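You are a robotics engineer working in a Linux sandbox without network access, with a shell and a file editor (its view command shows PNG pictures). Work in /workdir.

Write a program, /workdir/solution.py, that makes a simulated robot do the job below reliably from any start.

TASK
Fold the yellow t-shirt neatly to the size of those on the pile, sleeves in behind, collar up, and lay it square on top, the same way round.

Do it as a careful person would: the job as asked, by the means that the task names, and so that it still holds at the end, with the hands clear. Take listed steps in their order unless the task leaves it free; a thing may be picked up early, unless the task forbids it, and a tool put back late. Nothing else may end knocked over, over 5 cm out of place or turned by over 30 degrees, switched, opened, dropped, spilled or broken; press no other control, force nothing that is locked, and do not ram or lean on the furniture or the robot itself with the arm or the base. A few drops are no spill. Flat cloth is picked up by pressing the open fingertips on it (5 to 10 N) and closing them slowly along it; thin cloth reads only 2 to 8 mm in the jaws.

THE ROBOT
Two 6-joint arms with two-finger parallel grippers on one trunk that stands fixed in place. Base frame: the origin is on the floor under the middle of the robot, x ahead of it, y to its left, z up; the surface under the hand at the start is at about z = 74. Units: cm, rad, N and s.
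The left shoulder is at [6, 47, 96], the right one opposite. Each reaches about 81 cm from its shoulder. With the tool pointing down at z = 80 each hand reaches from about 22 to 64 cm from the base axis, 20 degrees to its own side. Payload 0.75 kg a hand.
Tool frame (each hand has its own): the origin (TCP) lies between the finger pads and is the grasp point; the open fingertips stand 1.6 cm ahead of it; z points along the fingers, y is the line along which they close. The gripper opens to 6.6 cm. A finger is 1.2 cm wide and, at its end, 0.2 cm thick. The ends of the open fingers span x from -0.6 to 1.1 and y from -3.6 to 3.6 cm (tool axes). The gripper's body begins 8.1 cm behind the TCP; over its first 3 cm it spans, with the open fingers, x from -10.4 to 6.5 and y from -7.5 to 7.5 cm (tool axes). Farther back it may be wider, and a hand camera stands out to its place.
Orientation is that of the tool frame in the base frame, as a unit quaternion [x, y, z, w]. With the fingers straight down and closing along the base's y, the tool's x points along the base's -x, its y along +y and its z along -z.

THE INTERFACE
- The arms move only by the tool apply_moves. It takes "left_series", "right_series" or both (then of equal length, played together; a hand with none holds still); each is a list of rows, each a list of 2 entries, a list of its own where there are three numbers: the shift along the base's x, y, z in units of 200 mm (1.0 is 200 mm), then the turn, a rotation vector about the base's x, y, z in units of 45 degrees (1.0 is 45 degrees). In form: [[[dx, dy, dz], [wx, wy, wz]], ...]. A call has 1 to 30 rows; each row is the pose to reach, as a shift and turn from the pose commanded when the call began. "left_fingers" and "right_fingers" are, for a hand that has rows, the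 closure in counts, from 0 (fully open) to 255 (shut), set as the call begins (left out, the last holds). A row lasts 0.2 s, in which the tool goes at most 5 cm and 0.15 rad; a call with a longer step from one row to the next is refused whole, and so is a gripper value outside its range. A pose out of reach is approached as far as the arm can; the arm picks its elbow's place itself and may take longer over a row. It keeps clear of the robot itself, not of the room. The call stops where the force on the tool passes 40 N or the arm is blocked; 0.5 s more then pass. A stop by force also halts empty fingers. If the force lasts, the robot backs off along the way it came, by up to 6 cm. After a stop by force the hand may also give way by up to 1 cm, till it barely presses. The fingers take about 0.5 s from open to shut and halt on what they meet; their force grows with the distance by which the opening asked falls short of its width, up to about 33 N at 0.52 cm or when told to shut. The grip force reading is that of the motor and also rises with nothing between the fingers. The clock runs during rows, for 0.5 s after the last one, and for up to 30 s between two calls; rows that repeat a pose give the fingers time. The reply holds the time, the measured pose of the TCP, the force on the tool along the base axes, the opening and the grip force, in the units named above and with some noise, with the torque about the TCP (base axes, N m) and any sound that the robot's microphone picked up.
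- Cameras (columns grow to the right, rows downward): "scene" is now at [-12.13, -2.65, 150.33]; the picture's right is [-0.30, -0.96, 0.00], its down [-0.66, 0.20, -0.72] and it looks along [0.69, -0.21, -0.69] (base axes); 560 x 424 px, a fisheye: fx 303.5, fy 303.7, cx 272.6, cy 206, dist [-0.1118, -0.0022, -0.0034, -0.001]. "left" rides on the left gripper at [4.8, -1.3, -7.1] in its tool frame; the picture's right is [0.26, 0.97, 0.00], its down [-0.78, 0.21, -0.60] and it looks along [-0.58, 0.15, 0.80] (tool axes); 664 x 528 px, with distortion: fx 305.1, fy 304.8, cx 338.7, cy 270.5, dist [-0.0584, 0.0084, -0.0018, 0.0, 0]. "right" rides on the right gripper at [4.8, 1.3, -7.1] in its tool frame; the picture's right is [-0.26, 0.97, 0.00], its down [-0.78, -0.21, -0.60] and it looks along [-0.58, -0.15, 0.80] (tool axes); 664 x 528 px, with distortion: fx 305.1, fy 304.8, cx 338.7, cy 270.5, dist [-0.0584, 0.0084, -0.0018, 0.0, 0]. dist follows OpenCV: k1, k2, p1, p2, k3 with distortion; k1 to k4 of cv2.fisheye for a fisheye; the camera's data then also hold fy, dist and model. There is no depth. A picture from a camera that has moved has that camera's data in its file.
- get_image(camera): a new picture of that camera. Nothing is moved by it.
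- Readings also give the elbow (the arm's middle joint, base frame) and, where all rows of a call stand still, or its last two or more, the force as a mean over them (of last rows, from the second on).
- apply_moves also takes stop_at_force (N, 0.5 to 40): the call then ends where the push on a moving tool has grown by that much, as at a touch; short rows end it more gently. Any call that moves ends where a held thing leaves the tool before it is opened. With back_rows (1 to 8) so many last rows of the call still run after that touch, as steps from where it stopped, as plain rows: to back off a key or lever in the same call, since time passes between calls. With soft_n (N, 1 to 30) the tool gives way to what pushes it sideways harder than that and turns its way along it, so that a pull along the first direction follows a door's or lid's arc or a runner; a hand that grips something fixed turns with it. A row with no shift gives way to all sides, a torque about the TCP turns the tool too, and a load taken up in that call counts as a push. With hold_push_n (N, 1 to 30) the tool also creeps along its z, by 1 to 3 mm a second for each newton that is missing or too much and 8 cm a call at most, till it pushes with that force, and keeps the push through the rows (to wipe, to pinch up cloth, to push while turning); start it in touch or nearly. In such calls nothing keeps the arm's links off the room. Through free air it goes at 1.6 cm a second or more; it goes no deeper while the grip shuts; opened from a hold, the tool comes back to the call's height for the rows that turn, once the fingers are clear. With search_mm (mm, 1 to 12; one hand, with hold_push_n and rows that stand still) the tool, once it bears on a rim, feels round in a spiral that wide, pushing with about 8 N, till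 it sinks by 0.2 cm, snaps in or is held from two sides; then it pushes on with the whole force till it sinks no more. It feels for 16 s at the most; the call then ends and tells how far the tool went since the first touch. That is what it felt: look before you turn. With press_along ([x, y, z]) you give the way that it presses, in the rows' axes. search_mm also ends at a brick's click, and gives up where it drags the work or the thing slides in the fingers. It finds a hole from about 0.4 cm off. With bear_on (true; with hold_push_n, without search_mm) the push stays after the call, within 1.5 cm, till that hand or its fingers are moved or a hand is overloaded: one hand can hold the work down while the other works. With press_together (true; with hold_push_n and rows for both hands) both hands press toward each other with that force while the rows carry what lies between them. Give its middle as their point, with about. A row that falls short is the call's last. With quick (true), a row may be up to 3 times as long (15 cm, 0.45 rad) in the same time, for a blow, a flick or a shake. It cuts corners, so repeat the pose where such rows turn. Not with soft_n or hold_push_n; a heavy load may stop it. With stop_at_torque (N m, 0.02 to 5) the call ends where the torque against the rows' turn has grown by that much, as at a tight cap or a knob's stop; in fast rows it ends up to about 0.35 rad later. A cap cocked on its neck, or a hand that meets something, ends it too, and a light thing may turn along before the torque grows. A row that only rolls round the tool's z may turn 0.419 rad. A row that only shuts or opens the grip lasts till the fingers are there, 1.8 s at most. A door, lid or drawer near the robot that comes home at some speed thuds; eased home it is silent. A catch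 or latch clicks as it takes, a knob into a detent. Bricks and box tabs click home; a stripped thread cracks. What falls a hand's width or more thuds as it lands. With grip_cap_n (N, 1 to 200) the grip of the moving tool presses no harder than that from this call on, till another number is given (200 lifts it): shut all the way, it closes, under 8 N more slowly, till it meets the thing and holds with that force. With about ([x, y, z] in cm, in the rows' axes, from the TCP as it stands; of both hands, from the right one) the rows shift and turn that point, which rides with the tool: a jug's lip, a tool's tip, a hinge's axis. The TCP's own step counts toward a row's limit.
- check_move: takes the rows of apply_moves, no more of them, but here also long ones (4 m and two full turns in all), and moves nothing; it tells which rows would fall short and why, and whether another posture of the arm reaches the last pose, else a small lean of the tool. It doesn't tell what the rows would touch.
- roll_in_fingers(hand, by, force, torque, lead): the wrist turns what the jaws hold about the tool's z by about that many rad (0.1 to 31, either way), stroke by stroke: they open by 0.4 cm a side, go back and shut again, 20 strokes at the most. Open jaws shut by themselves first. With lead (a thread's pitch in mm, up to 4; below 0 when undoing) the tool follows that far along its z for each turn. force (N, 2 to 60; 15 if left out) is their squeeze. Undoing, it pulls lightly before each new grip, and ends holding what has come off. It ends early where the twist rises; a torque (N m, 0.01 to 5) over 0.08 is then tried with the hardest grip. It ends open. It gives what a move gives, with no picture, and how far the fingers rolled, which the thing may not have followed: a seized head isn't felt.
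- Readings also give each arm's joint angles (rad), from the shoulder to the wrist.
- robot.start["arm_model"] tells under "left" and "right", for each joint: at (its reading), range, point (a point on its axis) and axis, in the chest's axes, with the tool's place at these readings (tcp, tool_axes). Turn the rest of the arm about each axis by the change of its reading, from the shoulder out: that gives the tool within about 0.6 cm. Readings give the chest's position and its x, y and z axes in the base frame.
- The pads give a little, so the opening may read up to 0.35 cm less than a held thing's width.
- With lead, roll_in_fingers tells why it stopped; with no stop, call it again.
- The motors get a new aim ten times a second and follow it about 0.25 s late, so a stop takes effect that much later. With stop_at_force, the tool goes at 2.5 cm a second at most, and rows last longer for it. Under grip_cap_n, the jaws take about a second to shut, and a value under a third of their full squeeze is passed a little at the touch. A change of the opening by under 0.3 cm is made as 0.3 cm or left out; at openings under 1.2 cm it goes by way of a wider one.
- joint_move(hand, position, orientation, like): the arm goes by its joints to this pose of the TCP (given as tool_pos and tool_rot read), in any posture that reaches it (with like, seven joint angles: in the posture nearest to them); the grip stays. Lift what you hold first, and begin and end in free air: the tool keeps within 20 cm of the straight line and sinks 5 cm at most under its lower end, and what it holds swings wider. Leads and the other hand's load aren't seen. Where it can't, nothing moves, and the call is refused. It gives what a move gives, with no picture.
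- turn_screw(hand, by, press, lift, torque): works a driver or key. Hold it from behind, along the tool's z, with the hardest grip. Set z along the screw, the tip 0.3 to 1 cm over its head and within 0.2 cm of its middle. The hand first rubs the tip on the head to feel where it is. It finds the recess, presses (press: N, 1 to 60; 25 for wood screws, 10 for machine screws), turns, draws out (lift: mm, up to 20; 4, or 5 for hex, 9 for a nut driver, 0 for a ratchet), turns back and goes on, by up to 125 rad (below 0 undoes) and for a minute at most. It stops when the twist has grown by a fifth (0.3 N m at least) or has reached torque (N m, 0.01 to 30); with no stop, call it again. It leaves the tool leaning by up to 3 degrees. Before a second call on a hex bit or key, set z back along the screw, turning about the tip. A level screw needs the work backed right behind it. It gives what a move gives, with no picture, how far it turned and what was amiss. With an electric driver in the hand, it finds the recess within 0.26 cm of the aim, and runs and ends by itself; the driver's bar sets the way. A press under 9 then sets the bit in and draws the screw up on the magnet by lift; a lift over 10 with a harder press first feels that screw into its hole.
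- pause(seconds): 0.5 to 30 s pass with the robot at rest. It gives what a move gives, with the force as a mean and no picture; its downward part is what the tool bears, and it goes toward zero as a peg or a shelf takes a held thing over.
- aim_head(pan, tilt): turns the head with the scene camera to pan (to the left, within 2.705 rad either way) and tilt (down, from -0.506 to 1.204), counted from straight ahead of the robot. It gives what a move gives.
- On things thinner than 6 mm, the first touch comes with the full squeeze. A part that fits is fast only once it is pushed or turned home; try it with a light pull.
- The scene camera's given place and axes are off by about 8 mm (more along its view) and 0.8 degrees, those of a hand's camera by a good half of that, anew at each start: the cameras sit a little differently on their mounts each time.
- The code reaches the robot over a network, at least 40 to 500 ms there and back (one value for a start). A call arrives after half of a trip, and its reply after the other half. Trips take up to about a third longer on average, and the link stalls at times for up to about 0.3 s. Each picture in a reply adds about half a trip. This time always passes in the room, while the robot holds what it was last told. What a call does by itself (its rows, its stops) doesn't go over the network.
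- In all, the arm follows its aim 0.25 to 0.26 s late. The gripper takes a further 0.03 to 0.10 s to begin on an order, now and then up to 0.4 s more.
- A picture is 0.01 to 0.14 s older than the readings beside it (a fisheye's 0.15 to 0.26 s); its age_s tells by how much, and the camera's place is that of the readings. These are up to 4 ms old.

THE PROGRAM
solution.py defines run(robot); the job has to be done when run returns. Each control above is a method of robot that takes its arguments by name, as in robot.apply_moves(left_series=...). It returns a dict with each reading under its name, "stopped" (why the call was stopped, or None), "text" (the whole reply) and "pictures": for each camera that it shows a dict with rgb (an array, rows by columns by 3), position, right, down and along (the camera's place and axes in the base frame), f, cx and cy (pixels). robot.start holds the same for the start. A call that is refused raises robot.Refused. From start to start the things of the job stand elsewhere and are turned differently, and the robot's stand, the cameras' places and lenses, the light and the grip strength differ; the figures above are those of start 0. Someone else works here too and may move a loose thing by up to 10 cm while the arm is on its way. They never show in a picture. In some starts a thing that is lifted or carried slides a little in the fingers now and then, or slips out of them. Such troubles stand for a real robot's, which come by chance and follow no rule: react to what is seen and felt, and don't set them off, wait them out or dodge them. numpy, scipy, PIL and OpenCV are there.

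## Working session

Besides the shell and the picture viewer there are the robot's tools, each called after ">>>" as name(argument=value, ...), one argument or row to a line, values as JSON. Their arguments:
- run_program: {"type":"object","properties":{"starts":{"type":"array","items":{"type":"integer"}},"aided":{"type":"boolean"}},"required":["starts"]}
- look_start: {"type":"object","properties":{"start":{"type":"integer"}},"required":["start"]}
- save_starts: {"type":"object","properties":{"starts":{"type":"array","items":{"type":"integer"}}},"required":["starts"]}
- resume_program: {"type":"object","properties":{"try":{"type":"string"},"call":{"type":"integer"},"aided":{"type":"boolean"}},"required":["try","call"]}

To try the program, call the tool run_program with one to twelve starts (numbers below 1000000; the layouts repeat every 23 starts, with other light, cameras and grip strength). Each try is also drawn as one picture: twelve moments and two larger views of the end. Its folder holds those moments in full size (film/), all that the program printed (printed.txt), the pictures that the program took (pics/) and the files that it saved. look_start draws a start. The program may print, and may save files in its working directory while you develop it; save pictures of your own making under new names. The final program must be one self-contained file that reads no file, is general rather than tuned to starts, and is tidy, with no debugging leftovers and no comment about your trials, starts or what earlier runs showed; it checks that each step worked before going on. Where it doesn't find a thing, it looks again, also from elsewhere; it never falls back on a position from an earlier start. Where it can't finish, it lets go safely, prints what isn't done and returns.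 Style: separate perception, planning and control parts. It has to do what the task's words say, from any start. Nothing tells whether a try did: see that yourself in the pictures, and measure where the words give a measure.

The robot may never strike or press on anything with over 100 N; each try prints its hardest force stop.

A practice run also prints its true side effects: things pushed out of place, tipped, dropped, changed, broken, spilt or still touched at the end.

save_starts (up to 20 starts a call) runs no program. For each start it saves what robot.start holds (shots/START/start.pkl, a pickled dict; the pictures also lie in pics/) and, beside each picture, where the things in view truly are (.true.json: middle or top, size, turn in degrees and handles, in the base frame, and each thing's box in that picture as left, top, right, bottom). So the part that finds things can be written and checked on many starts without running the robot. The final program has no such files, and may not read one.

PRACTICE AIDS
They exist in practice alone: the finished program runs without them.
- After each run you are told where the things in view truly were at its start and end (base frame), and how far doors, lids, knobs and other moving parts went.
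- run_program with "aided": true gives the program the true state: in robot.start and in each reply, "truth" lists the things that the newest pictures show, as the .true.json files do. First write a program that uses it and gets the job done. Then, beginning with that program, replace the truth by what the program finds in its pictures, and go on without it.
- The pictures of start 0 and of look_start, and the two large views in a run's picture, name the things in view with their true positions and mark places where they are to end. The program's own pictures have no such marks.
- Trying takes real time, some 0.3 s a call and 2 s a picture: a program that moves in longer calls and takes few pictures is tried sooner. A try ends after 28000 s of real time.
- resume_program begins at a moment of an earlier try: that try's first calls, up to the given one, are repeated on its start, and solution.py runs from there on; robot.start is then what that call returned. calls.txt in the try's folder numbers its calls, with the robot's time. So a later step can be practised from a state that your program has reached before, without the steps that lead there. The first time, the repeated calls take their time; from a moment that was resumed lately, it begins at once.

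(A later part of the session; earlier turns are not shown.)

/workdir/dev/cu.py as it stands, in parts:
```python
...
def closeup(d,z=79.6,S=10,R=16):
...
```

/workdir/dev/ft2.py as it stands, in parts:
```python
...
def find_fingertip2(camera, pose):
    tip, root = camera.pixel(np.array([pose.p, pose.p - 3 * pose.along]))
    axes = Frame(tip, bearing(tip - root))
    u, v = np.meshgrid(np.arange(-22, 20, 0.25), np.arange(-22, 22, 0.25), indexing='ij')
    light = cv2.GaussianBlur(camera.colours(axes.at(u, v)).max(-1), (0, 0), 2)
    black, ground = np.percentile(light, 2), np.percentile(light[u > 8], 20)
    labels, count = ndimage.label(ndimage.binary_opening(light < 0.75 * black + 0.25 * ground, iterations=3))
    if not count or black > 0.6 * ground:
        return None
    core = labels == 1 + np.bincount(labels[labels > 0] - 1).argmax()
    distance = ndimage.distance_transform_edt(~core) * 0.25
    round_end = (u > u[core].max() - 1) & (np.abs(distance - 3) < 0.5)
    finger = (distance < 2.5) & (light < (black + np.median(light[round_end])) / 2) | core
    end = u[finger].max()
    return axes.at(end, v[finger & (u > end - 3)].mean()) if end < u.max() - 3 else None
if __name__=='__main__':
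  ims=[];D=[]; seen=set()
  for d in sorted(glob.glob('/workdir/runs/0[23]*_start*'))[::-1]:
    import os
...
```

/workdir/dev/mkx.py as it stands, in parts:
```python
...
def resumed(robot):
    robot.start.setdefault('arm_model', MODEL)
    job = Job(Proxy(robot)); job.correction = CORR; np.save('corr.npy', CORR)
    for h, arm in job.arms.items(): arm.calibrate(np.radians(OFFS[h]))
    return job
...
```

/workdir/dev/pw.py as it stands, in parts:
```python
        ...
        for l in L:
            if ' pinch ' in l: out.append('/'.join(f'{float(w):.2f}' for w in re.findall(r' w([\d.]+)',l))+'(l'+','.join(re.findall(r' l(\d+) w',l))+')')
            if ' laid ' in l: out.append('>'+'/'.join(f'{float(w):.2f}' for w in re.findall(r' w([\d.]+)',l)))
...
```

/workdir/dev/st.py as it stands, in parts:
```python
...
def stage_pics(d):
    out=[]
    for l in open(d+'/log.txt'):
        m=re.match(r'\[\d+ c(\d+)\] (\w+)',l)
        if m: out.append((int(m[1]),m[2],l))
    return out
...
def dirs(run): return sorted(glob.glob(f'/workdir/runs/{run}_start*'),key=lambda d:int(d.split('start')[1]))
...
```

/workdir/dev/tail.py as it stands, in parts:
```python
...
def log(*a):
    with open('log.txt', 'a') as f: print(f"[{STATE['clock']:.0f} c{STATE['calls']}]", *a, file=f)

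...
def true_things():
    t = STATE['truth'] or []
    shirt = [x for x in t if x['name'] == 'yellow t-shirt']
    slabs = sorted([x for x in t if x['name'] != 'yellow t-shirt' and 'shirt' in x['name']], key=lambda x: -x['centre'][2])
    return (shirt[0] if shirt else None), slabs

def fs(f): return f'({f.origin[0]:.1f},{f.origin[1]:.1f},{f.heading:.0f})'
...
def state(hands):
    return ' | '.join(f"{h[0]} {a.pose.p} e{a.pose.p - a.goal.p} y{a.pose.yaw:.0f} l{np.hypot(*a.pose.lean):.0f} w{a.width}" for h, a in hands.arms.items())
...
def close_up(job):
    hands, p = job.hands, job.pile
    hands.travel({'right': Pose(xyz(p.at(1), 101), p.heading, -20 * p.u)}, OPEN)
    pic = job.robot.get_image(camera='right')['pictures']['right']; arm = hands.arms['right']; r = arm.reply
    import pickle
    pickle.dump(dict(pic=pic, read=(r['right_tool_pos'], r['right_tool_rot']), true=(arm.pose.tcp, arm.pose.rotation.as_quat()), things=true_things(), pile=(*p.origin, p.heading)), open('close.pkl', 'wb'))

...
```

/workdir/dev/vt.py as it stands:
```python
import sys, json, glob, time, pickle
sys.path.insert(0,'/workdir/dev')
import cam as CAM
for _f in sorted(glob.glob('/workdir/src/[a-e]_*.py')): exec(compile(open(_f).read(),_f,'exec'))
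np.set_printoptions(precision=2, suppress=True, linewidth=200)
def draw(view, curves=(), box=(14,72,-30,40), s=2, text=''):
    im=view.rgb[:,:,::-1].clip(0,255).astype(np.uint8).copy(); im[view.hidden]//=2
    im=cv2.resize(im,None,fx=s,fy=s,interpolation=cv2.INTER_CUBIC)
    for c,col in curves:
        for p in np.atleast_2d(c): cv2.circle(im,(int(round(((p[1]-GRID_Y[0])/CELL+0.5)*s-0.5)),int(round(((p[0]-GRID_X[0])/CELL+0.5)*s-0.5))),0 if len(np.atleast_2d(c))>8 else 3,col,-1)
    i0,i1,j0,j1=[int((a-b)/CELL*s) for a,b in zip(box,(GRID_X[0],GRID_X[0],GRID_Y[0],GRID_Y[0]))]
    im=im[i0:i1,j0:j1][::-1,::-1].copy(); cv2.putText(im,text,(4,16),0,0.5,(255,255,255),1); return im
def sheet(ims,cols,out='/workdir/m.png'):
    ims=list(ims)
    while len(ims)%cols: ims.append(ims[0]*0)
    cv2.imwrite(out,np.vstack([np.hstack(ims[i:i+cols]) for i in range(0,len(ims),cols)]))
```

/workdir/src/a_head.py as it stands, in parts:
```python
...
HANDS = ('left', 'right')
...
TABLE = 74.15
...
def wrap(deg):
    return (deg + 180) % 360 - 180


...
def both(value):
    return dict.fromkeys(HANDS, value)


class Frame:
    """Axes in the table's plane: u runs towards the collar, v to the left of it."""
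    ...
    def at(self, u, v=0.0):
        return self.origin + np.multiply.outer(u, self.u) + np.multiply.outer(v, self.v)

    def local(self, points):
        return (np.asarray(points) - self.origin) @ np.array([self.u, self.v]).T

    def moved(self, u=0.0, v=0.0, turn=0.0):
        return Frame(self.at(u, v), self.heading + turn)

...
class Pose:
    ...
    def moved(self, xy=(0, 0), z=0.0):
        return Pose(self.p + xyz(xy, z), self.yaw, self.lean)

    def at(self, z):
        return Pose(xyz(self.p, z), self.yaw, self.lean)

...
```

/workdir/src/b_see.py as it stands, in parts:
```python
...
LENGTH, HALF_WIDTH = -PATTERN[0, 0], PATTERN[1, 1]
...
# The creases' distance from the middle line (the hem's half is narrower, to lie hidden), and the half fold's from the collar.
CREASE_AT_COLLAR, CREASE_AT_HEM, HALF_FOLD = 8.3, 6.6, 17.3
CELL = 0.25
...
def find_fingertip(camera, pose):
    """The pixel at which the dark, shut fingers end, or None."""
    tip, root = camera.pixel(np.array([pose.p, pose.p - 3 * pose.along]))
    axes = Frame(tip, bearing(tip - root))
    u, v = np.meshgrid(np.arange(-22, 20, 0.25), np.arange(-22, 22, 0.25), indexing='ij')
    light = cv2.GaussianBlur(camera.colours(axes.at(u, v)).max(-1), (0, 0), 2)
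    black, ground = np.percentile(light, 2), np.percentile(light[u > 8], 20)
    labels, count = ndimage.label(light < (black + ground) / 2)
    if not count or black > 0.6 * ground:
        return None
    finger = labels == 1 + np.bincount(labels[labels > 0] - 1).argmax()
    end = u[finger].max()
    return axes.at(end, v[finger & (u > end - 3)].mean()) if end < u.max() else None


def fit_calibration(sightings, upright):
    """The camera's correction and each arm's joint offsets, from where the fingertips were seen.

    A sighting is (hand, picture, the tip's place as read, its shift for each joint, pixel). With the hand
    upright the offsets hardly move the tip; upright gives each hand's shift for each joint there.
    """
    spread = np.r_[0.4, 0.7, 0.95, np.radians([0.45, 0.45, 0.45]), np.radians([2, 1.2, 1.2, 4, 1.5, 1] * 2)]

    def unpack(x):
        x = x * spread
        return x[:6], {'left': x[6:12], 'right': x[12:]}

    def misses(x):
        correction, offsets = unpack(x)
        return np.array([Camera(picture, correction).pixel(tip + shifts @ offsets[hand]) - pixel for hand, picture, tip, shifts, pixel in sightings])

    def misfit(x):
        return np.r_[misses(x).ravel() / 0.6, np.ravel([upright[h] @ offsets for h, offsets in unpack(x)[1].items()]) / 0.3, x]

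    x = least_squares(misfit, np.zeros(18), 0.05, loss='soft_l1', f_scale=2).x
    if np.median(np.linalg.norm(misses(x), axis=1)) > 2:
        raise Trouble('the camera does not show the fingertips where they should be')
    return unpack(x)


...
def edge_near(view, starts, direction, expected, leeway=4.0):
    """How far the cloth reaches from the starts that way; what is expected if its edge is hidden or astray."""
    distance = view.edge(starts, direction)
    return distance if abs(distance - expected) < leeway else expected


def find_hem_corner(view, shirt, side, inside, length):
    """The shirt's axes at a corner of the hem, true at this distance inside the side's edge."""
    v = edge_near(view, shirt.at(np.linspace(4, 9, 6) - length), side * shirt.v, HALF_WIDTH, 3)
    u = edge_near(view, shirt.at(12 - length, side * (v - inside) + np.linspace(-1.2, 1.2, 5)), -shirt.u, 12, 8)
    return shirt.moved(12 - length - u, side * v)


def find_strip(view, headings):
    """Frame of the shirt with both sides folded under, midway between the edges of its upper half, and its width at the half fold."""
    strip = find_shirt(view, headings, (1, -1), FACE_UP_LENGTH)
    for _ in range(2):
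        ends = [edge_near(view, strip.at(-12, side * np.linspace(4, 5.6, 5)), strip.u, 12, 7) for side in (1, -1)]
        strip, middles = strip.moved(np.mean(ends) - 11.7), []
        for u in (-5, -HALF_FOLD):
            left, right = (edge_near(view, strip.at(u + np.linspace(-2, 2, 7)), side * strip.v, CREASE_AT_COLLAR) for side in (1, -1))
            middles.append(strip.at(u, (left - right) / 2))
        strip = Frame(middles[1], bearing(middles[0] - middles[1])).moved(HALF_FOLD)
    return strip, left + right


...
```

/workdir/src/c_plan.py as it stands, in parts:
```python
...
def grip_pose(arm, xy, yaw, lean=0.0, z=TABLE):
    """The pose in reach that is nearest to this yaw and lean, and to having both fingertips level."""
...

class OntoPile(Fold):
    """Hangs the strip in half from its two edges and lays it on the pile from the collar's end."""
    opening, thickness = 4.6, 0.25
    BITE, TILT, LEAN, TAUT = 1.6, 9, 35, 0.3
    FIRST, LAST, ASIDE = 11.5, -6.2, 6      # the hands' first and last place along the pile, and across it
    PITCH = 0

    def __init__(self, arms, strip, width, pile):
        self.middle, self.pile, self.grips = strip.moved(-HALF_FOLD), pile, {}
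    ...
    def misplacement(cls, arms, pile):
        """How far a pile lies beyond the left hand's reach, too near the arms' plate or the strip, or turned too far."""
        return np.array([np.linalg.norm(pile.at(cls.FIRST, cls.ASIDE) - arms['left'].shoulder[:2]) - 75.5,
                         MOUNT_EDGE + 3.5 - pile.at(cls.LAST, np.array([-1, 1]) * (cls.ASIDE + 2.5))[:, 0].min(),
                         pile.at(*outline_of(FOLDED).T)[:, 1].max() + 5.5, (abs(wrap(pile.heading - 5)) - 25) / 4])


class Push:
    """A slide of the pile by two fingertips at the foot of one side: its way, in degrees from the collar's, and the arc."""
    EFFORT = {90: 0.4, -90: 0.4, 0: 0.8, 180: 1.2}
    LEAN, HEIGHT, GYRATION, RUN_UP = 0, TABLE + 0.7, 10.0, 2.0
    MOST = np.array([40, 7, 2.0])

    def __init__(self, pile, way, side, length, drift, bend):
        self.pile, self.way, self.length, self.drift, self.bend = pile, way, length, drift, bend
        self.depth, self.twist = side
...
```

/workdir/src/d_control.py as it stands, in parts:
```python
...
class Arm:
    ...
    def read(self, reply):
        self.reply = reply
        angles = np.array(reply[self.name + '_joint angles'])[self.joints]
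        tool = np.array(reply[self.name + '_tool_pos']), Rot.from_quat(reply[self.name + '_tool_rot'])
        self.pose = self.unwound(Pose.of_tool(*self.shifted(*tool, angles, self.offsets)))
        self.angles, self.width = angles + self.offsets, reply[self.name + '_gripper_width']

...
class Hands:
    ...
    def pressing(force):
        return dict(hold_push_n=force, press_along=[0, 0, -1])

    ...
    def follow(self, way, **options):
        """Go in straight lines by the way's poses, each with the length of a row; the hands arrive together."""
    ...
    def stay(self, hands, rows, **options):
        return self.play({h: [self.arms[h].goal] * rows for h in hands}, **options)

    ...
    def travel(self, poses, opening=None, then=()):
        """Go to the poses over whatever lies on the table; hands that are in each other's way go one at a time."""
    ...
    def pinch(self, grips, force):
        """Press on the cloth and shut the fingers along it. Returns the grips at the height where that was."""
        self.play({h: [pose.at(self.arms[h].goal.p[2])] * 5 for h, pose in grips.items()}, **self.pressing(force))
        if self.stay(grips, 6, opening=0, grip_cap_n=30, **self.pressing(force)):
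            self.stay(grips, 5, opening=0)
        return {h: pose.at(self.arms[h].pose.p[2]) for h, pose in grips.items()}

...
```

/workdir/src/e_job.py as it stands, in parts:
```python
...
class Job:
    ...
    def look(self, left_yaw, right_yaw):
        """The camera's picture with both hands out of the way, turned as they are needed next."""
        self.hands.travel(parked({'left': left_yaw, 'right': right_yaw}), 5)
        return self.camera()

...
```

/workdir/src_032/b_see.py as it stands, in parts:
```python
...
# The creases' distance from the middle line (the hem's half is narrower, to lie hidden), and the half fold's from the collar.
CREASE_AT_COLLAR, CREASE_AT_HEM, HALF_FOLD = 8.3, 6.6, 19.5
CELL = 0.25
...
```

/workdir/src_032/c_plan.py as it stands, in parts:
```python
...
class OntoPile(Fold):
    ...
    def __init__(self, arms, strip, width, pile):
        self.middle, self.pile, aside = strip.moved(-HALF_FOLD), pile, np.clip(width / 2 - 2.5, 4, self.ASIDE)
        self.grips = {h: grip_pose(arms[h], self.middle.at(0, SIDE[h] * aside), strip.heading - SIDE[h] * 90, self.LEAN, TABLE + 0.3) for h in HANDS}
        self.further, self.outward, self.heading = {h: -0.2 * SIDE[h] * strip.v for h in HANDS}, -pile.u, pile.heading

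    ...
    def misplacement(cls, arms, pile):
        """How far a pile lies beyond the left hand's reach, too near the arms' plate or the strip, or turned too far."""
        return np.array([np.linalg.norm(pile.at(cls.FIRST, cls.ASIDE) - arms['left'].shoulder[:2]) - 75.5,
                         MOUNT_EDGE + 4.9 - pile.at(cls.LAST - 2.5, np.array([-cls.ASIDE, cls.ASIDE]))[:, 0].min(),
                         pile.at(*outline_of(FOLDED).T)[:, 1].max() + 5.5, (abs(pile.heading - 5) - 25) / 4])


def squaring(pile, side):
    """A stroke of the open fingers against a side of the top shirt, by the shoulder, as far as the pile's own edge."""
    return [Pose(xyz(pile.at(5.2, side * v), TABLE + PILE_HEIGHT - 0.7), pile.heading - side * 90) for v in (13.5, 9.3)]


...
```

```bash
cd /workdir; cat > dev/pw2.py <<'E'
from st import *
for r in sys.argv[1:]:
  for d in dirs(r):
    out=[];cur=[]
    for c,k,l in stage_pics(d):
        if k=='pinch': cur.append('/'.join(re.findall(r' w([\d.]+)',l)))
        if k=='STOP' and 'force' in l: cur.append('F')
        if k=='spread': cur.append('~'+''.join(x[0] for x in re.findall(r"'(\w+)'",l)))
        if k=='picked':
            p=l.split()
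            if p[3]!='DrawOut': out.append(p[3][0]+' '+' '.join(cur)+'>'+'/'.join(p[5:]))
            cur=[]
    print(d[-11:].replace('start','').replace('/',' '),' | '.join(out))
E
python dev/pw2.py 028 032 034
```

```text
 028_1 
 028_5 
 028_7 
 028_8 
 028_9 
028_11 
028_14 
028_21 
028_22 
028_44 
028_67 
028_90 
 032_0 T 0.22/0.22>0.22/0.22 | F 0.18/0.3 ~l 0.38/0.3>0.38/0.3 | S 0.46/0.4>0.43/0.38 | O 0.54/0.5>0.54/0.5
 032_2 T 0.29/0.26>0.31/0.26 | F 0.57/0.31>0.55/0.31 | S 0.42/0.55>0.39/0.49 | O 0.78/0.52>0.42/0.52
 032_3 T 0.24/0.28>0.2/0.28 | F 0.56/0.32>0.52/0.32 | S 0.4/0.32>0.4/0.32 | O 0.8/0.68>0.48/0.68
 032_5 T 0.31/0.27>0.31/0.27 | F 0.61/0.54>0.54/0.51 | S 0.41/0.44>0.37/0.41 | O 0.48/0.65>0.44/0.58
 032_9 T 0.24/0.24>0.2/0.24 | F 0.48/0.2 ~r 0.48/0.2 ~r 0.48/0.28>0.48/0.28 | S 0.4/0.44>0.4/0.44 | O F F F F 0.48/0.52>0.48/0.52
032_10 T 0.22/0.33>0.22/0.33 | F 0.33/0.4>0.33/0.37 | S 0.4/0.37>0.4/0.35 | O 0.44/0.86 ~l 0.53/0.84>0.46/0.79
032_12 T 0.23/0.3>0.2/0.3 | F 0.4/0.3>0.38/0.3 | S 0.42/0.38>0.4/0.38 | O 0.62/0.6 ~r 0.6/0.62>0.6/0.62
032_13 T 0.29/0.43>0.29/0.38 | F 0.4/0.4>0.4/0.4 | S 0.34/0.58>0.34/0.36 | O 0.58/0.81>0.58/0.76
032_15 T 0.24/0.26>0.24/0.26 | F 0.44/0.19 ~r 0.44/0.0 ~r 0.44/0.0 ~r 0.44/0.22>0.42/0.22 | S 0.37/0.39>0.37/0.37 | O F F 0.65/0.49>0.58/0.48
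032_17 T 0.22/0.36>0.22/0.36 | F 0.4/0.29>0.4/0.29 | S 0.32/0.43>0.32/0.4 | O F F F F 0.68/0.5>0.65/0.47
032_20 T 0.3/0.26>0.3/0.24 | F 0.42/0.3>0.42/0.29 | S 0.35/0.38>0.35/0.35 | O F 0.78/0.66>0.7/0.64
032_21 T 0.23/0.32>0.23/0.3 | F 0.39/0.37>0.39/0.37 | S 0.44/0.44>0.41/0.39 | O F 0.62/0.64>0.57/0.64
 034_4 T 0.23/0.23>0.23/0.23 | F 0.42/0.36>0.4/0.34 | S 0.51/0.47>0.47/0.46 | O 0.32/0.3>0.32/0.3
 034_7 T 0.21/0.26>0.21/0.26 | F 0.44/0.31>0.44/0.31 | S 0.62/0.34>0.47/0.34 | O F 0.34/0.39>0.34/0.36
 034_8 T 0.16/0.27 ~l 0.55/0.27>0.51/0.27 | F 0.43/0.74>0.43/0.66 | S 0.43/0.43>0.39/0.43 | O 0.39/0.2 ~r 0.35/0.2 ~r F 0.35/0.2>0.35/0.2
 034_9 T 0.24/0.24>0.24/0.24 | F 0.4/0.2 ~r 0.4/0.32>0.4/0.32 | S 0.44/0.44>0.44/0.44 | O 0.36/0.2 ~r 0.36/0.16 ~r 0.36/0.2>0.36/0.2
034_11 
034_15 T 0.22/0.34>0.2/0.34 | F 0.27/0.32 ~l 0.36/0.32>0.36/0.32 | S 0.42/0.32>0.41/0.32 | O 0.2/0.37 ~l 0.2/0.37 ~l 0.2/0.37>0.2/0.37
034_16 T 0.27/0.24>0.27/0.24 | F 0.51/0.36>0.45/0.36 | S 0.42/0.39>0.39/0.39 | O 0.33/0.33>0.33/0.33
034_17 T 0.18/0.29>0.18/0.29 | F 0.5/0.36>0.47/0.36 | S 0.61/0.47>0.32/0.43 | O 0.32/0.36>0.32/0.36
034_18 T 0.32/0.2>0.25/0.2
034_20 T 0.29/0.29>0.29/0.29 | F 0.38/0.4>0.38/0.38 | S 0.45/0.42>0.45/0.4 | O 0.35/0.34>0.35/0.34
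034_21 T 0.18/0.35>0.16/0.35 | F 0.46/0.39>0.3/0.39 | S 0.46/0.41>0.41/0.39 | O 0.35/0.32>0.35/0.32
034_22 T 0.23/0.27>0.23/0.23 | F 0.2/0.62 ~l 0.27/0.31 ~l 0.66/0.31>0.35/0.31 | S 0.51/0.43>0.47/0.43 | O 0.35/0.35>0.31/0.35
```

```bash
cd /workdir; cat dev/mkx.py dev/x2.py; for d in runs/032_start*; do echo $d $(grep -E "packet neck" $d/log.txt | cut -c1-60); done; grep -E "laid|outline|pile \(" runs/028_start8/log.txt | cut -c1-150 | tail -9
```

```text
"""mkx.py variant.py try 'python assignments' : builds solution.py for resume_program"""
import sys, pickle, glob, re, numpy as np
d=f'/workdir/runs/{sys.argv[2]}'; s=sys.argv[2].split('start')[1]
st=pickle.load(open(f'/workdir/shots/{s}/start.pkl','rb'))
line=[l for l in open(d+'/log.txt') if 'calibrated' in l][0]
nums=[list(map(float,x.split())) for x in re.findall(r'\[([^\]c]*)\]',line)]
src=''.join(open(f).read() for f in sorted(glob.glob('/workdir/src/[a-e]_*.py')))
pre=f"\nMODEL={st['arm_model']!r}\nCORR=np.array({np.load(d+'/corr.npy').tolist()})\nOFFS={dict(left=nums[1],right=nums[2])}\n"
pre=pre.replace('array(','np.array(').replace('np.np.','np.')
body='''
def resumed(robot):
    robot.start.setdefault('arm_model', MODEL)
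    job = Job(Proxy(robot)); job.correction = CORR; np.save('corr.npy', CORR)
    for h, arm in job.arms.items(): arm.calibrate(np.radians(OFFS[h]))
    return job
'''
open('/workdir/solution.py','w').write(src+open('/workdir/dev/tail.py').read()+pre+body+open(sys.argv[1]).read()+'\n'+(sys.argv[3] if len(sys.argv)>3 else '')+f'\nTAG={sys.argv[3] if len(sys.argv)>3 else ""!r}\n')
class ByEdges(Fold):
    opening, thickness = 4.6, 0.25
    INSIDE, TILT, LEAN, TAUT, LEFT_PITCH = 1.6, 9, 35, 0.3, -15
    LAST = -8.4
    ASIDE = 5.5
    FIRST = LAST + HALF_FOLD - 0.2
    misplacement = classmethod(OntoPile.misplacement.__func__)

    def __init__(self, arms, strip, width, pile):
        self.middle, self.pile = strip.moved(-HALF_FOLD), pile
        self.grips = {}
        for h, s in SIDE.items():
            for pitch in range(self.LEFT_PITCH if h == 'left' else 20, 52, 2):
                self.grips[h] = Pose(xyz(self.middle.at(0, s * (width / 2 - self.INSIDE)), TABLE + 0.3), strip.heading, pitch * strip.u - s * self.TILT * strip.v)
                if arms[h].stretch(self.grips[h]) <= 58.2: break
            log('edge grip', h, self.grips[h].p, pitch, round(arms[h].stretch(self.grips[h]), 1))
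        self.further, self.outward, self.heading = {h: -0.2 * SIDE[h] * strip.v for h in HANDS}, {h: SIDE[h] * pile.v for h in HANDS}, pile.heading

    def way(self, grips):
        aside = {h: self.middle.local(grips[h].p[:2])[1] + self.TAUT * SIDE[h] for h in HANDS}
        first, free = self.pile.moved(self.FIRST), PILE_HEIGHT + HALF_FOLD + 1.9
        def hands(frame, z):
            return {h: Pose(xyz(frame.at(0, aside[h]), TABLE + 0.5 + z), frame.heading, -SIDE[h] * self.LEAN * frame.v) for h in HANDS}
        return [({h: grips[h].moved(z=2.5) for h in HANDS}, 2), (hands(self.middle, free - PILE_HEIGHT), 2.5), (hands(first.moved(0, 14), free), 2.5),
                (hands(first, free), 2), (hands(first.moved(-1), free - 4), 1.5),
                (hands(first.moved(-9.5), PILE_HEIGHT + 9), 1.8), (hands(self.pile.moved(self.LAST), PILE_HEIGHT + 2), 1.8)]

WATCH = {'on': False, 'cams': ('scene',)}
def watch(hands, tag):
    if not WATCH['on']: return
    for c in WATCH['cams'][::-1]: hands.robot.get_image(camera=c)
    s, _ = true_things(); l, r = hands.arms['left'].pose.p, hands.arms['right'].pose.p
    if not s: return log('watch', tag, 'no truth')
    f = Frame((l + r)[:2] / 2, bearing(l - r) - 90); z = (l + r)[2] / 2
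    loc = lambda p: np.r_[f.local(p[:2]), p[2] - z]
    log('watch', tag, fs(f), 'dz %.1f span %.1f' % (l[2] - r[2], np.linalg.norm(l - r)), 'w', *[a.width for a in hands.arms.values()], 'neck', loc(s['neck']), 'hem', *[loc(p) for p in s['own_corners'][:2]], 'sleeve', *[loc(p) for p in s['own_corners'][2:]])
wrapf(Hands, 'hover', lambda r, self, *a: watch(self, 'hover'))
wrapf(Hands, 'pinch', lambda r, self, *a: watch(self, 'pinched'))
wrapf(Hands, 'pick_up', lambda r, self, *a: watch(self, 'lifted'))
plain_carry = Hands.carry
def carry(self, way):
    if not WATCH['on']: return plain_carry(self, way)
    for k, part in enumerate((way[:1], way[1:3], way[3:4], way[4:])):
        plain_carry(self, part); watch(self, ('hanging', 'over', 'touch', 'down')[k])
Hands.carry = carry
plain_lay = Job.lay_on_pile
def lay_on_pile(self, heading):
    WATCH['on'] = True; plain_lay(self, heading); WATCH['on'] = False
Job.lay_on_pile = lay_on_pile
EDGE = True; PILE = (41.5, -19.8, 16)
def run(robot):
    global OntoPile
    if EDGE: OntoPile = ByEdges
    WATCH['cams'] = ('scene', 'left', 'right')
    job = resumed(robot); log(TAG); job.pile = Frame(PILE[:2], PILE[2])
    try:
        job.lay_on_pile(11)
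        outline_about(TopView(job.look(-60, 0), TABLE + 4), job.pile)
        close_up(job)
    except Exception: log(traceback.format_exc()[-600:])
runs/032_start0 [214 c102] packet neck [8.8 5.4] centre [-1.4 0.6] corners [238 c111] packet neck [8.9 5.4] centre [-1.3 0.6] corners
runs/032_start10 [209 c100] packet neck [6.8 0.4] centre [-1.5 0.1] corners [232 c109] packet neck [6.8 0.4] centre [-1.5 0.1] corners
runs/032_start12 [185 c104] packet neck [ 7. -3.2] centre [-2.1 -0.6] corner [205 c113] packet neck [ 7. -3.2] centre [-2. -0.7] corner
runs/032_start13 [171 c97] packet neck [9.4 2.6] centre [-0.8 0.6] corners [ [191 c106] packet neck [9.4 2.5] centre [-0.9 0.6] corners
runs/032_start15 [222 c137] packet neck [6.2 2.6] centre [-1.7 -0.5] corners [242 c146] packet neck [6.3 2.6] centre [-1.7 -0.5] corners
runs/032_start17 [197 c120] packet neck [6.4 0.3] centre [-1.6 -0.2] corners [217 c129] packet neck [6.4 0.2] centre [-1.6 -0.2] corners
runs/032_start2 [155 c86] packet neck [10.1 1.1] centre [-0.4 0.1] corners [175 c95] packet neck [10.1 1.1] centre [-0.4 0.1] corners
runs/032_start20 [249 c145] packet neck [ 6.2 -13.8] centre [ -3.5 -12.1] co [269 c154] packet neck [ 6.1 -13.8] centre [ -3.5 -12.3] co
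runs/032_start21 [159 c94] packet neck [ 9.7 -0.1] centre [-0.6 0. ] corners [178 c103] packet neck [ 9.7 -0.2] centre [-0.6 0. ] corner
runs/032_start3 [164 c95] packet neck [10.3 0.5] centre [-0.3 0.4] corners [183 c104] packet neck [10.3 0.5] centre [-0.3 0.4] corner
runs/032_start5 [160 c77] packet neck [8.9 1.8] centre [-0.8 -0.1] corners [ [182 c86] packet neck [8.9 1.9] centre [-0.7 -0. ] corners [
runs/032_start9
[230 c125] pile (45.8,-19.0,1) true [-0.1  0.4 -1.2] true [ 1.1 -0.   2.8]
[251 c132] laid l [ 38.9 -13.9  80.1] e[ 0.9  0.2 -0.3] y-89 l35 w0.51 | r [ 38.5 -23.9  81.5] e[0.3 0.3 1.1] y91 l35 w0.51
[260 c137] outline [-13.4  -9.2] [10.2 12.6]
[275 c146] pile (43.5,-27.1,-9) true [-2.7  0.6  2.9] true [-1.1  0.6  5.9]
[289 c155] pile (52.1,-26.3,-1) true [-1.8  0.6  5.1] true [-1.6  0.3  4.1]
[304 c164] pile (51.1,-32.5,-6) true [-2.   0.9  6.2] true [-1.7  1.4  7.2]
[320 c172] pile (51.2,-30.0,-1) true [-1.9  1.   7.9] true [-1.6  0.6  4.9]
[332 c180] pile (50.9,-26.1,2) true [-2.   1.   7.9] true [-1.7  0.6  4.9]
[334 c182] pile (50.9,-26.1,2) true [-2.  1.  8.] true [-1.7  0.6  5. ]
```

View /workdir/m1.png

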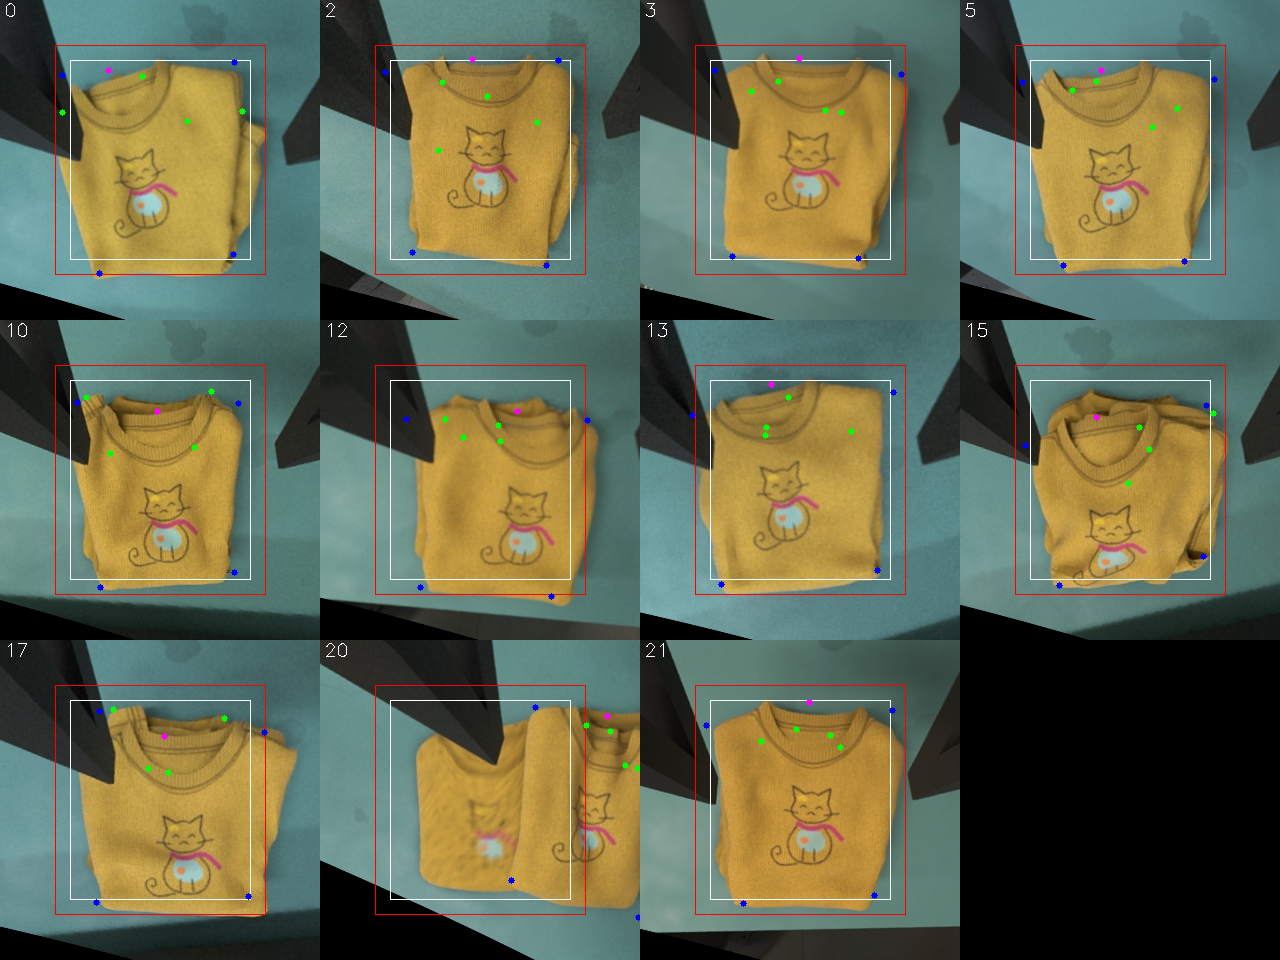

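```bash
cd /workdir; cp -r src src_034; python - <<'E'
import re
b=open('src/b_see.py').read()
old=b[b.index("    labels, count = ndimage.label(light < (black + ground) / 2)"):b.index("def fit_calibration")]
new='''    labels, count = ndimage.label(ndimage.binary_opening(light < 0.75 * black + 0.25 * ground, iterations=3))
    if not count or black > 0.6 * ground:
        return None
    core = labels == 1 + np.bincount(labels[labels > 0] - 1).argmax()
    distance = ndimage.distance_transform_edt(~core) * 0.25
    ground = np.median(light[(u > u[core].max() - 1) & (np.abs(distance - 3) < 0.5)])
    finger = core | (distance < 2.5) & (light < (black + ground) / 2)
    end = u[finger].max()
    return axes.at(end, v[finger & (u > end - 3)].mean()) if end < u.max() - 3 else None


'''
b=b.replace(old,new)
old=b[b.index("    v = edge_near(view, shirt.at(np.linspace(4, 9, 6) - length)"):b.index("def find_strip")]
new='''    def hem_at(v):
        return -20 - edge_near(view, shirt.at(-20, side * (v - inside) + np.linspace(-1.2, 1.2, 5)), -shirt.u, length - 20, 14)

    v = edge_near(view, shirt.at(hem_at(HALF_WIDTH - 1) + np.linspace(3, 7, 5)), side * shirt.v, HALF_WIDTH, 3)
    return shirt.moved(hem_at(v), side * v)


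'''
b=b.replace(old,new).replace("8.3, 6.6, 17.3","8.3, 6.6, 19.5")
open('src/b_see.py','w').write(b)
c=open('src/c_plan.py').read(); o=open('src_032/c_plan.py').read()
new=o[o.index("class OntoPile"):o.index("def squaring")]
new=new.replace("for h in HANDS}, -pile.u, pile.heading","for h in HANDS}, both(-pile.u), pile.heading").replace("abs(pile.heading - 5)","abs(wrap(pile.heading - 5))")
c=c.replace(c[c.index("class OntoPile"):c.index("class Push")],new)
open('src/c_plan.py','w').write(c)
E
grep -E "laid|outline|pile \(|packet" runs/032_start0/log.txt | cut -c1-250 | tail -12
cat > dev/x3.py <<'E'
def shot(job, name):
    job.see_pile
    job.look(-60, job.pile.heading); s, slabs = true_things(); top = Frame(slabs[0]['centre'][:2], slabs[0]['yaw'] + 90)
    log(name, 'neck', top.local(s['neck'][:2]), s['neck'][2], 'corners', top.local(np.array(s['corners'])[:, :2]).ravel(), 'own', top.local(np.array(s['own_corners'])[:, :2]).ravel(), 'top', s['top_z'], 'slab', fs(top), slabs[1]['centre'])
    close_up(job); import os; os.rename('close.pkl', f'close_{name}.pkl')
    return s, top
def nudge(job, kind, s, top, by):
    hands = job.hands; arm = job.arms['right']
    n = top.local(s['neck'][:2]); xy = top.at(min(n[0] - 1.5, 8), n[1]); z = TABLE + 4.3
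    g = {'right': grip_pose(arm, xy, top.heading + (90 if kind == 'u' else 0), 0, z)}
    hands.travel(g, 0 if kind == 'slide' else 3, [({'right': g['right'].moved(z=5)}, 4.5), ({'right': g['right'].moved(z=1)}, 2)])
    if kind == 'slide':
        hands.stay(g, 5, **hands.pressing(2))
        hands.follow([({'right': arm.goal.moved(by * top.v)}, 0.7)], **hands.pressing(2)); log(state(hands))
    else:
        g = hands.pinch(g, 5); p = g['right']
        hands.follow([({'right': q}, 1.2) for q in (p.moved(z=2), p.moved(by * top.v, 2), p.moved(by * top.v, 0.4))]); log(state(hands))
        hands.stay(g, 2, opening=3)
    hands.follow([({'right': arm.goal.moved(z=5)}, 2)])
def run(robot):
    job = resumed(robot); log(TAG); job.pile = Frame(PILE[:2], PILE[2])
    try:
        s, top = shot(job, 'start')
        for k, (kind, aim) in enumerate(PLAN):
            nudge(job, kind, s, top, 1.3 * (aim - top.local(s['neck'][:2])[1]))
            s, top = shot(job, f'{k}{kind}')
    except Exception: log(traceback.format_exc()[-600:])
E
```

```text
[141 c65] pile (44.7,-44.1,-0) true [ 0.6 -0.8  0.1] true [ 1.2 -1.4 -2.9]
[161 c76] pile (42.9,-26.8,13) true [ 0.2 -0.6 -0.2] true [ 0.9 -0.7 -3.2]
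[178 c85] pile (41.5,-19.8,16) true [ 0.1 -0.5 -0.2] true [ 0.8 -0.6 -2.2]
[180 c87] pile (41.5,-19.8,16) true [ 0.1 -0.5 -0.2] true [ 0.8 -0.6 -2.2]
[207 c98] laid l [ 32.9 -17.   80.7] e[0.1 0.3 0.1] y-74 l35 w0.54 | r [ 35.5 -26.6  80.8] e[ 0.  -0.1  0.5] y106 l35 w0.48
[214 c102] outline [-10.7 -11.4] [11.  11.9]
[214 c102] packet neck [8.8 5.4] centre [-1.4  0.6] corners [  6.1  12.4 -11.3   6.5  -8.8  -7.4   9.6  -7.2] hem [ 4.3 10.6  4.8 -8. ] top 81.5 pile moved [ 0.1 -0.5 -0.2]
[238 c111] outline [-10.7 -10.8] [11.1 11.7]
[238 c111] packet neck [8.9 5.4] centre [-1.3  0.6] corners [  5.8  12.1 -11.2   6.5  -8.7  -7.5   9.7  -7.2] hem [ 4.6 10.1  4.8 -8. ] top 81.5 pile moved [ 0.  -0.4  0.8]
[259 c122] pile (44.9,-34.8,5) true [ 0.2 -0.5  2.4] true [1.1 0.7 3.4]
[276 c131] pile (45.1,-43.0,-1) true [ 0.2 -0.3  0.7] true [1.2 0.7 2.7]
[278 c133] pile (45.1,-43.0,-1) true [ 0.2 -0.3  1. ] true [1.2 0.7 3. ]
```

```bash
cd /workdir; python dev/mkx.py dev/x3.py 032_start0 "PILE=(41.5,-19.8,16); PLAN=[('v',0),('slide',0),('u',-2.5),('slide',0.5)]"; python -c "import solution"
```

```text
(no output)
```

>>> resume_program(
  try="032_start0",
  call=102,
  aided=true,
)

```text
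start 0: the program ran to its end; ended at 296 s after 40 calls; force stops 0; side effects: hw pile was pushed out of place; picture: runs/035_start0/film.png
truly, at the start (base frame, cm): yellow t-shirt middle [50.6, -11.0, 74.2], its own corners (two of the hem, then the upper outer ends) [[30.1, -26.1, 74.2], [30.1, 4.1, 74.3], [60.7, 12.0, 74.3], [60.7, -34.0, 74.3]], the middle of its top edge [68.6, -11.0, 74.2], 100% lying open; folded yellow t-shirt middle [45.3, -44.9, 77.0], turned -90.0 degrees; folded yellow t-shirt middle [45.9, -45.5, 75.0], turned -93.0 degrees
truly, at the end (base frame, cm): yellow t-shirt middle [40.7, -19.2, 79.2], its own corners (two of the hem, then the upper outer ends) [[43.0, -8.4, 76.7], [48.9, -26.3, 79.2], [47.5, -11.9, 78.2], [46.2, -20.9, 78.4]], the middle of its top edge [50.7, -16.3, 79.1], 30% lying open; folded yellow t-shirt middle [41.8, -20.2, 77.0], turned -74.0 degrees; folded yellow t-shirt middle [42.5, -20.1, 75.0], turned -76.0 degrees
```

```bash
cd /workdir; cut -c1-300 runs/035_start0/log.txt; cat > dev/cu2.py <<'E'
import cu, os, shutil
from vt import *
d=f'/workdir/runs/{sys.argv[1]}'; ims=[]
for f in sorted(glob.glob(d+'/close_*.pkl'),key=lambda f:('start.' not in f,f)):
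    os.makedirs('/tmp/c_start'+f.split('close_')[1][:-4],exist_ok=True); t='/tmp/c_start'+f.split('close_')[1][:-4]; shutil.copy(f,t+'/close.pkl'); ims.append(cu.closeup(t))
sheet(ims,min(len(ims),int(sys.argv[2]) if len(sys.argv)>2 else 5))
E
cd dev; python cu2.py 035_start0
```

```text
[0 c0] PILE=(41.5,-19.8,16); PLAN=[('v',0),('slide',0),('u',-2.5),('slide',0.5)]
[219 c2] start neck [8.8 5.4] 78.2 corners [  6.1  12.4 -11.3   6.5  -8.8  -7.4   9.6  -7.2] own [ 4.3 10.6  4.8 -8.   8.4  2.   3.7 -2.5] top 81.5 slab (41.8,-20.2,16) [42.5, -20.1, 75.0]
[230 c7] pinch l [ 37.9  40.3 102.4] e[-0.1  0.3  0.4] y-60 l1 w5.04 | r [ 47.4 -12.9  78. ] e[0. 0. 0.] y16 l0 w0.26
[233 c8] l [ 37.9  40.3 102.4] e[-0.1  0.3  0.4] y-60 l1 w5.04 | r [ 49.2 -19.8  78.9] e[-0.1 -0.1  0.4] y16 l0 w0.26
[238 c12] 0v neck [ 8.6 -1.4] 80.1 corners [  4.5  10.8 -10.3   7.1  -8.8  -7.4   9.6  -7.2] own [ 4.5 10.8  4.9 -8.   8.4  2.3  3.8 -2.4] top 82.2 slab (41.8,-20.2,16) [42.5, -20.1, 75.0]
[249 c17] l [ 37.9  40.1 102.4] e[-0.1  0.1  0.4] y-60 l1 w5.04 | r [ 48.7 -18.5  78.4] e[0. 0. 0.] y16 l0 w0.0
[254 c20] 1slide neck [9.1 0.3] 80.0 corners [  4.6  10.9 -10.9   6.2  -8.7  -7.4  10.2  -5.8] own [ 4.6 10.9  5.  -7.8  8.4  3.4  3.8 -2.3] top 82.0 slab (41.8,-20.2,16) [42.5, -20.1, 75.0]
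[266 c25] pinch l [ 38.   39.9 102.1] e[-0.  -0.1  0.1] y-60 l0 w5.04 | r [ 49.4 -17.9  78.4] e[0. 0. 0.] y106 l1 w0.35
[269 c26] l [ 38.   39.9 102.1] e[-0.  -0.1  0.1] y-60 l0 w5.04 | r [ 49.7 -21.3  79.2] e[-0.4  0.   0.3] y106 l1 w0.19
[276 c30] 2u neck [ 9.1 -2.9] 79.3 corners [  4.6  10.9 -10.2   7.   -9.2  -7.1  10.4  -6. ] own [ 4.6 10.9  5.  -7.9  8.4  3.4  3.8 -2.3] top 82.3 slab (41.8,-20.2,16) [42.5, -20.1, 75.0]
[288 c35] l [ 38.   39.9 101.9] e[ 0.  -0.1 -0.1] y-60 l0 w5.04 | r [ 49.  -17.4  78.3] e[0. 0. 0.] y16 l1 w0.0
[292 c38] 3slide neck [9.6 1.3] 79.1 corners [  5.6  10.6 -10.4   7.2  -8.5  -7.4  11.4  -2. ] own [ 4.4 11.   5.1 -7.8  7.8  6.4  4.  -1.9] top 82.2 slab (41.8,-20.2,16) [42.5, -20.1, 75.0]
```

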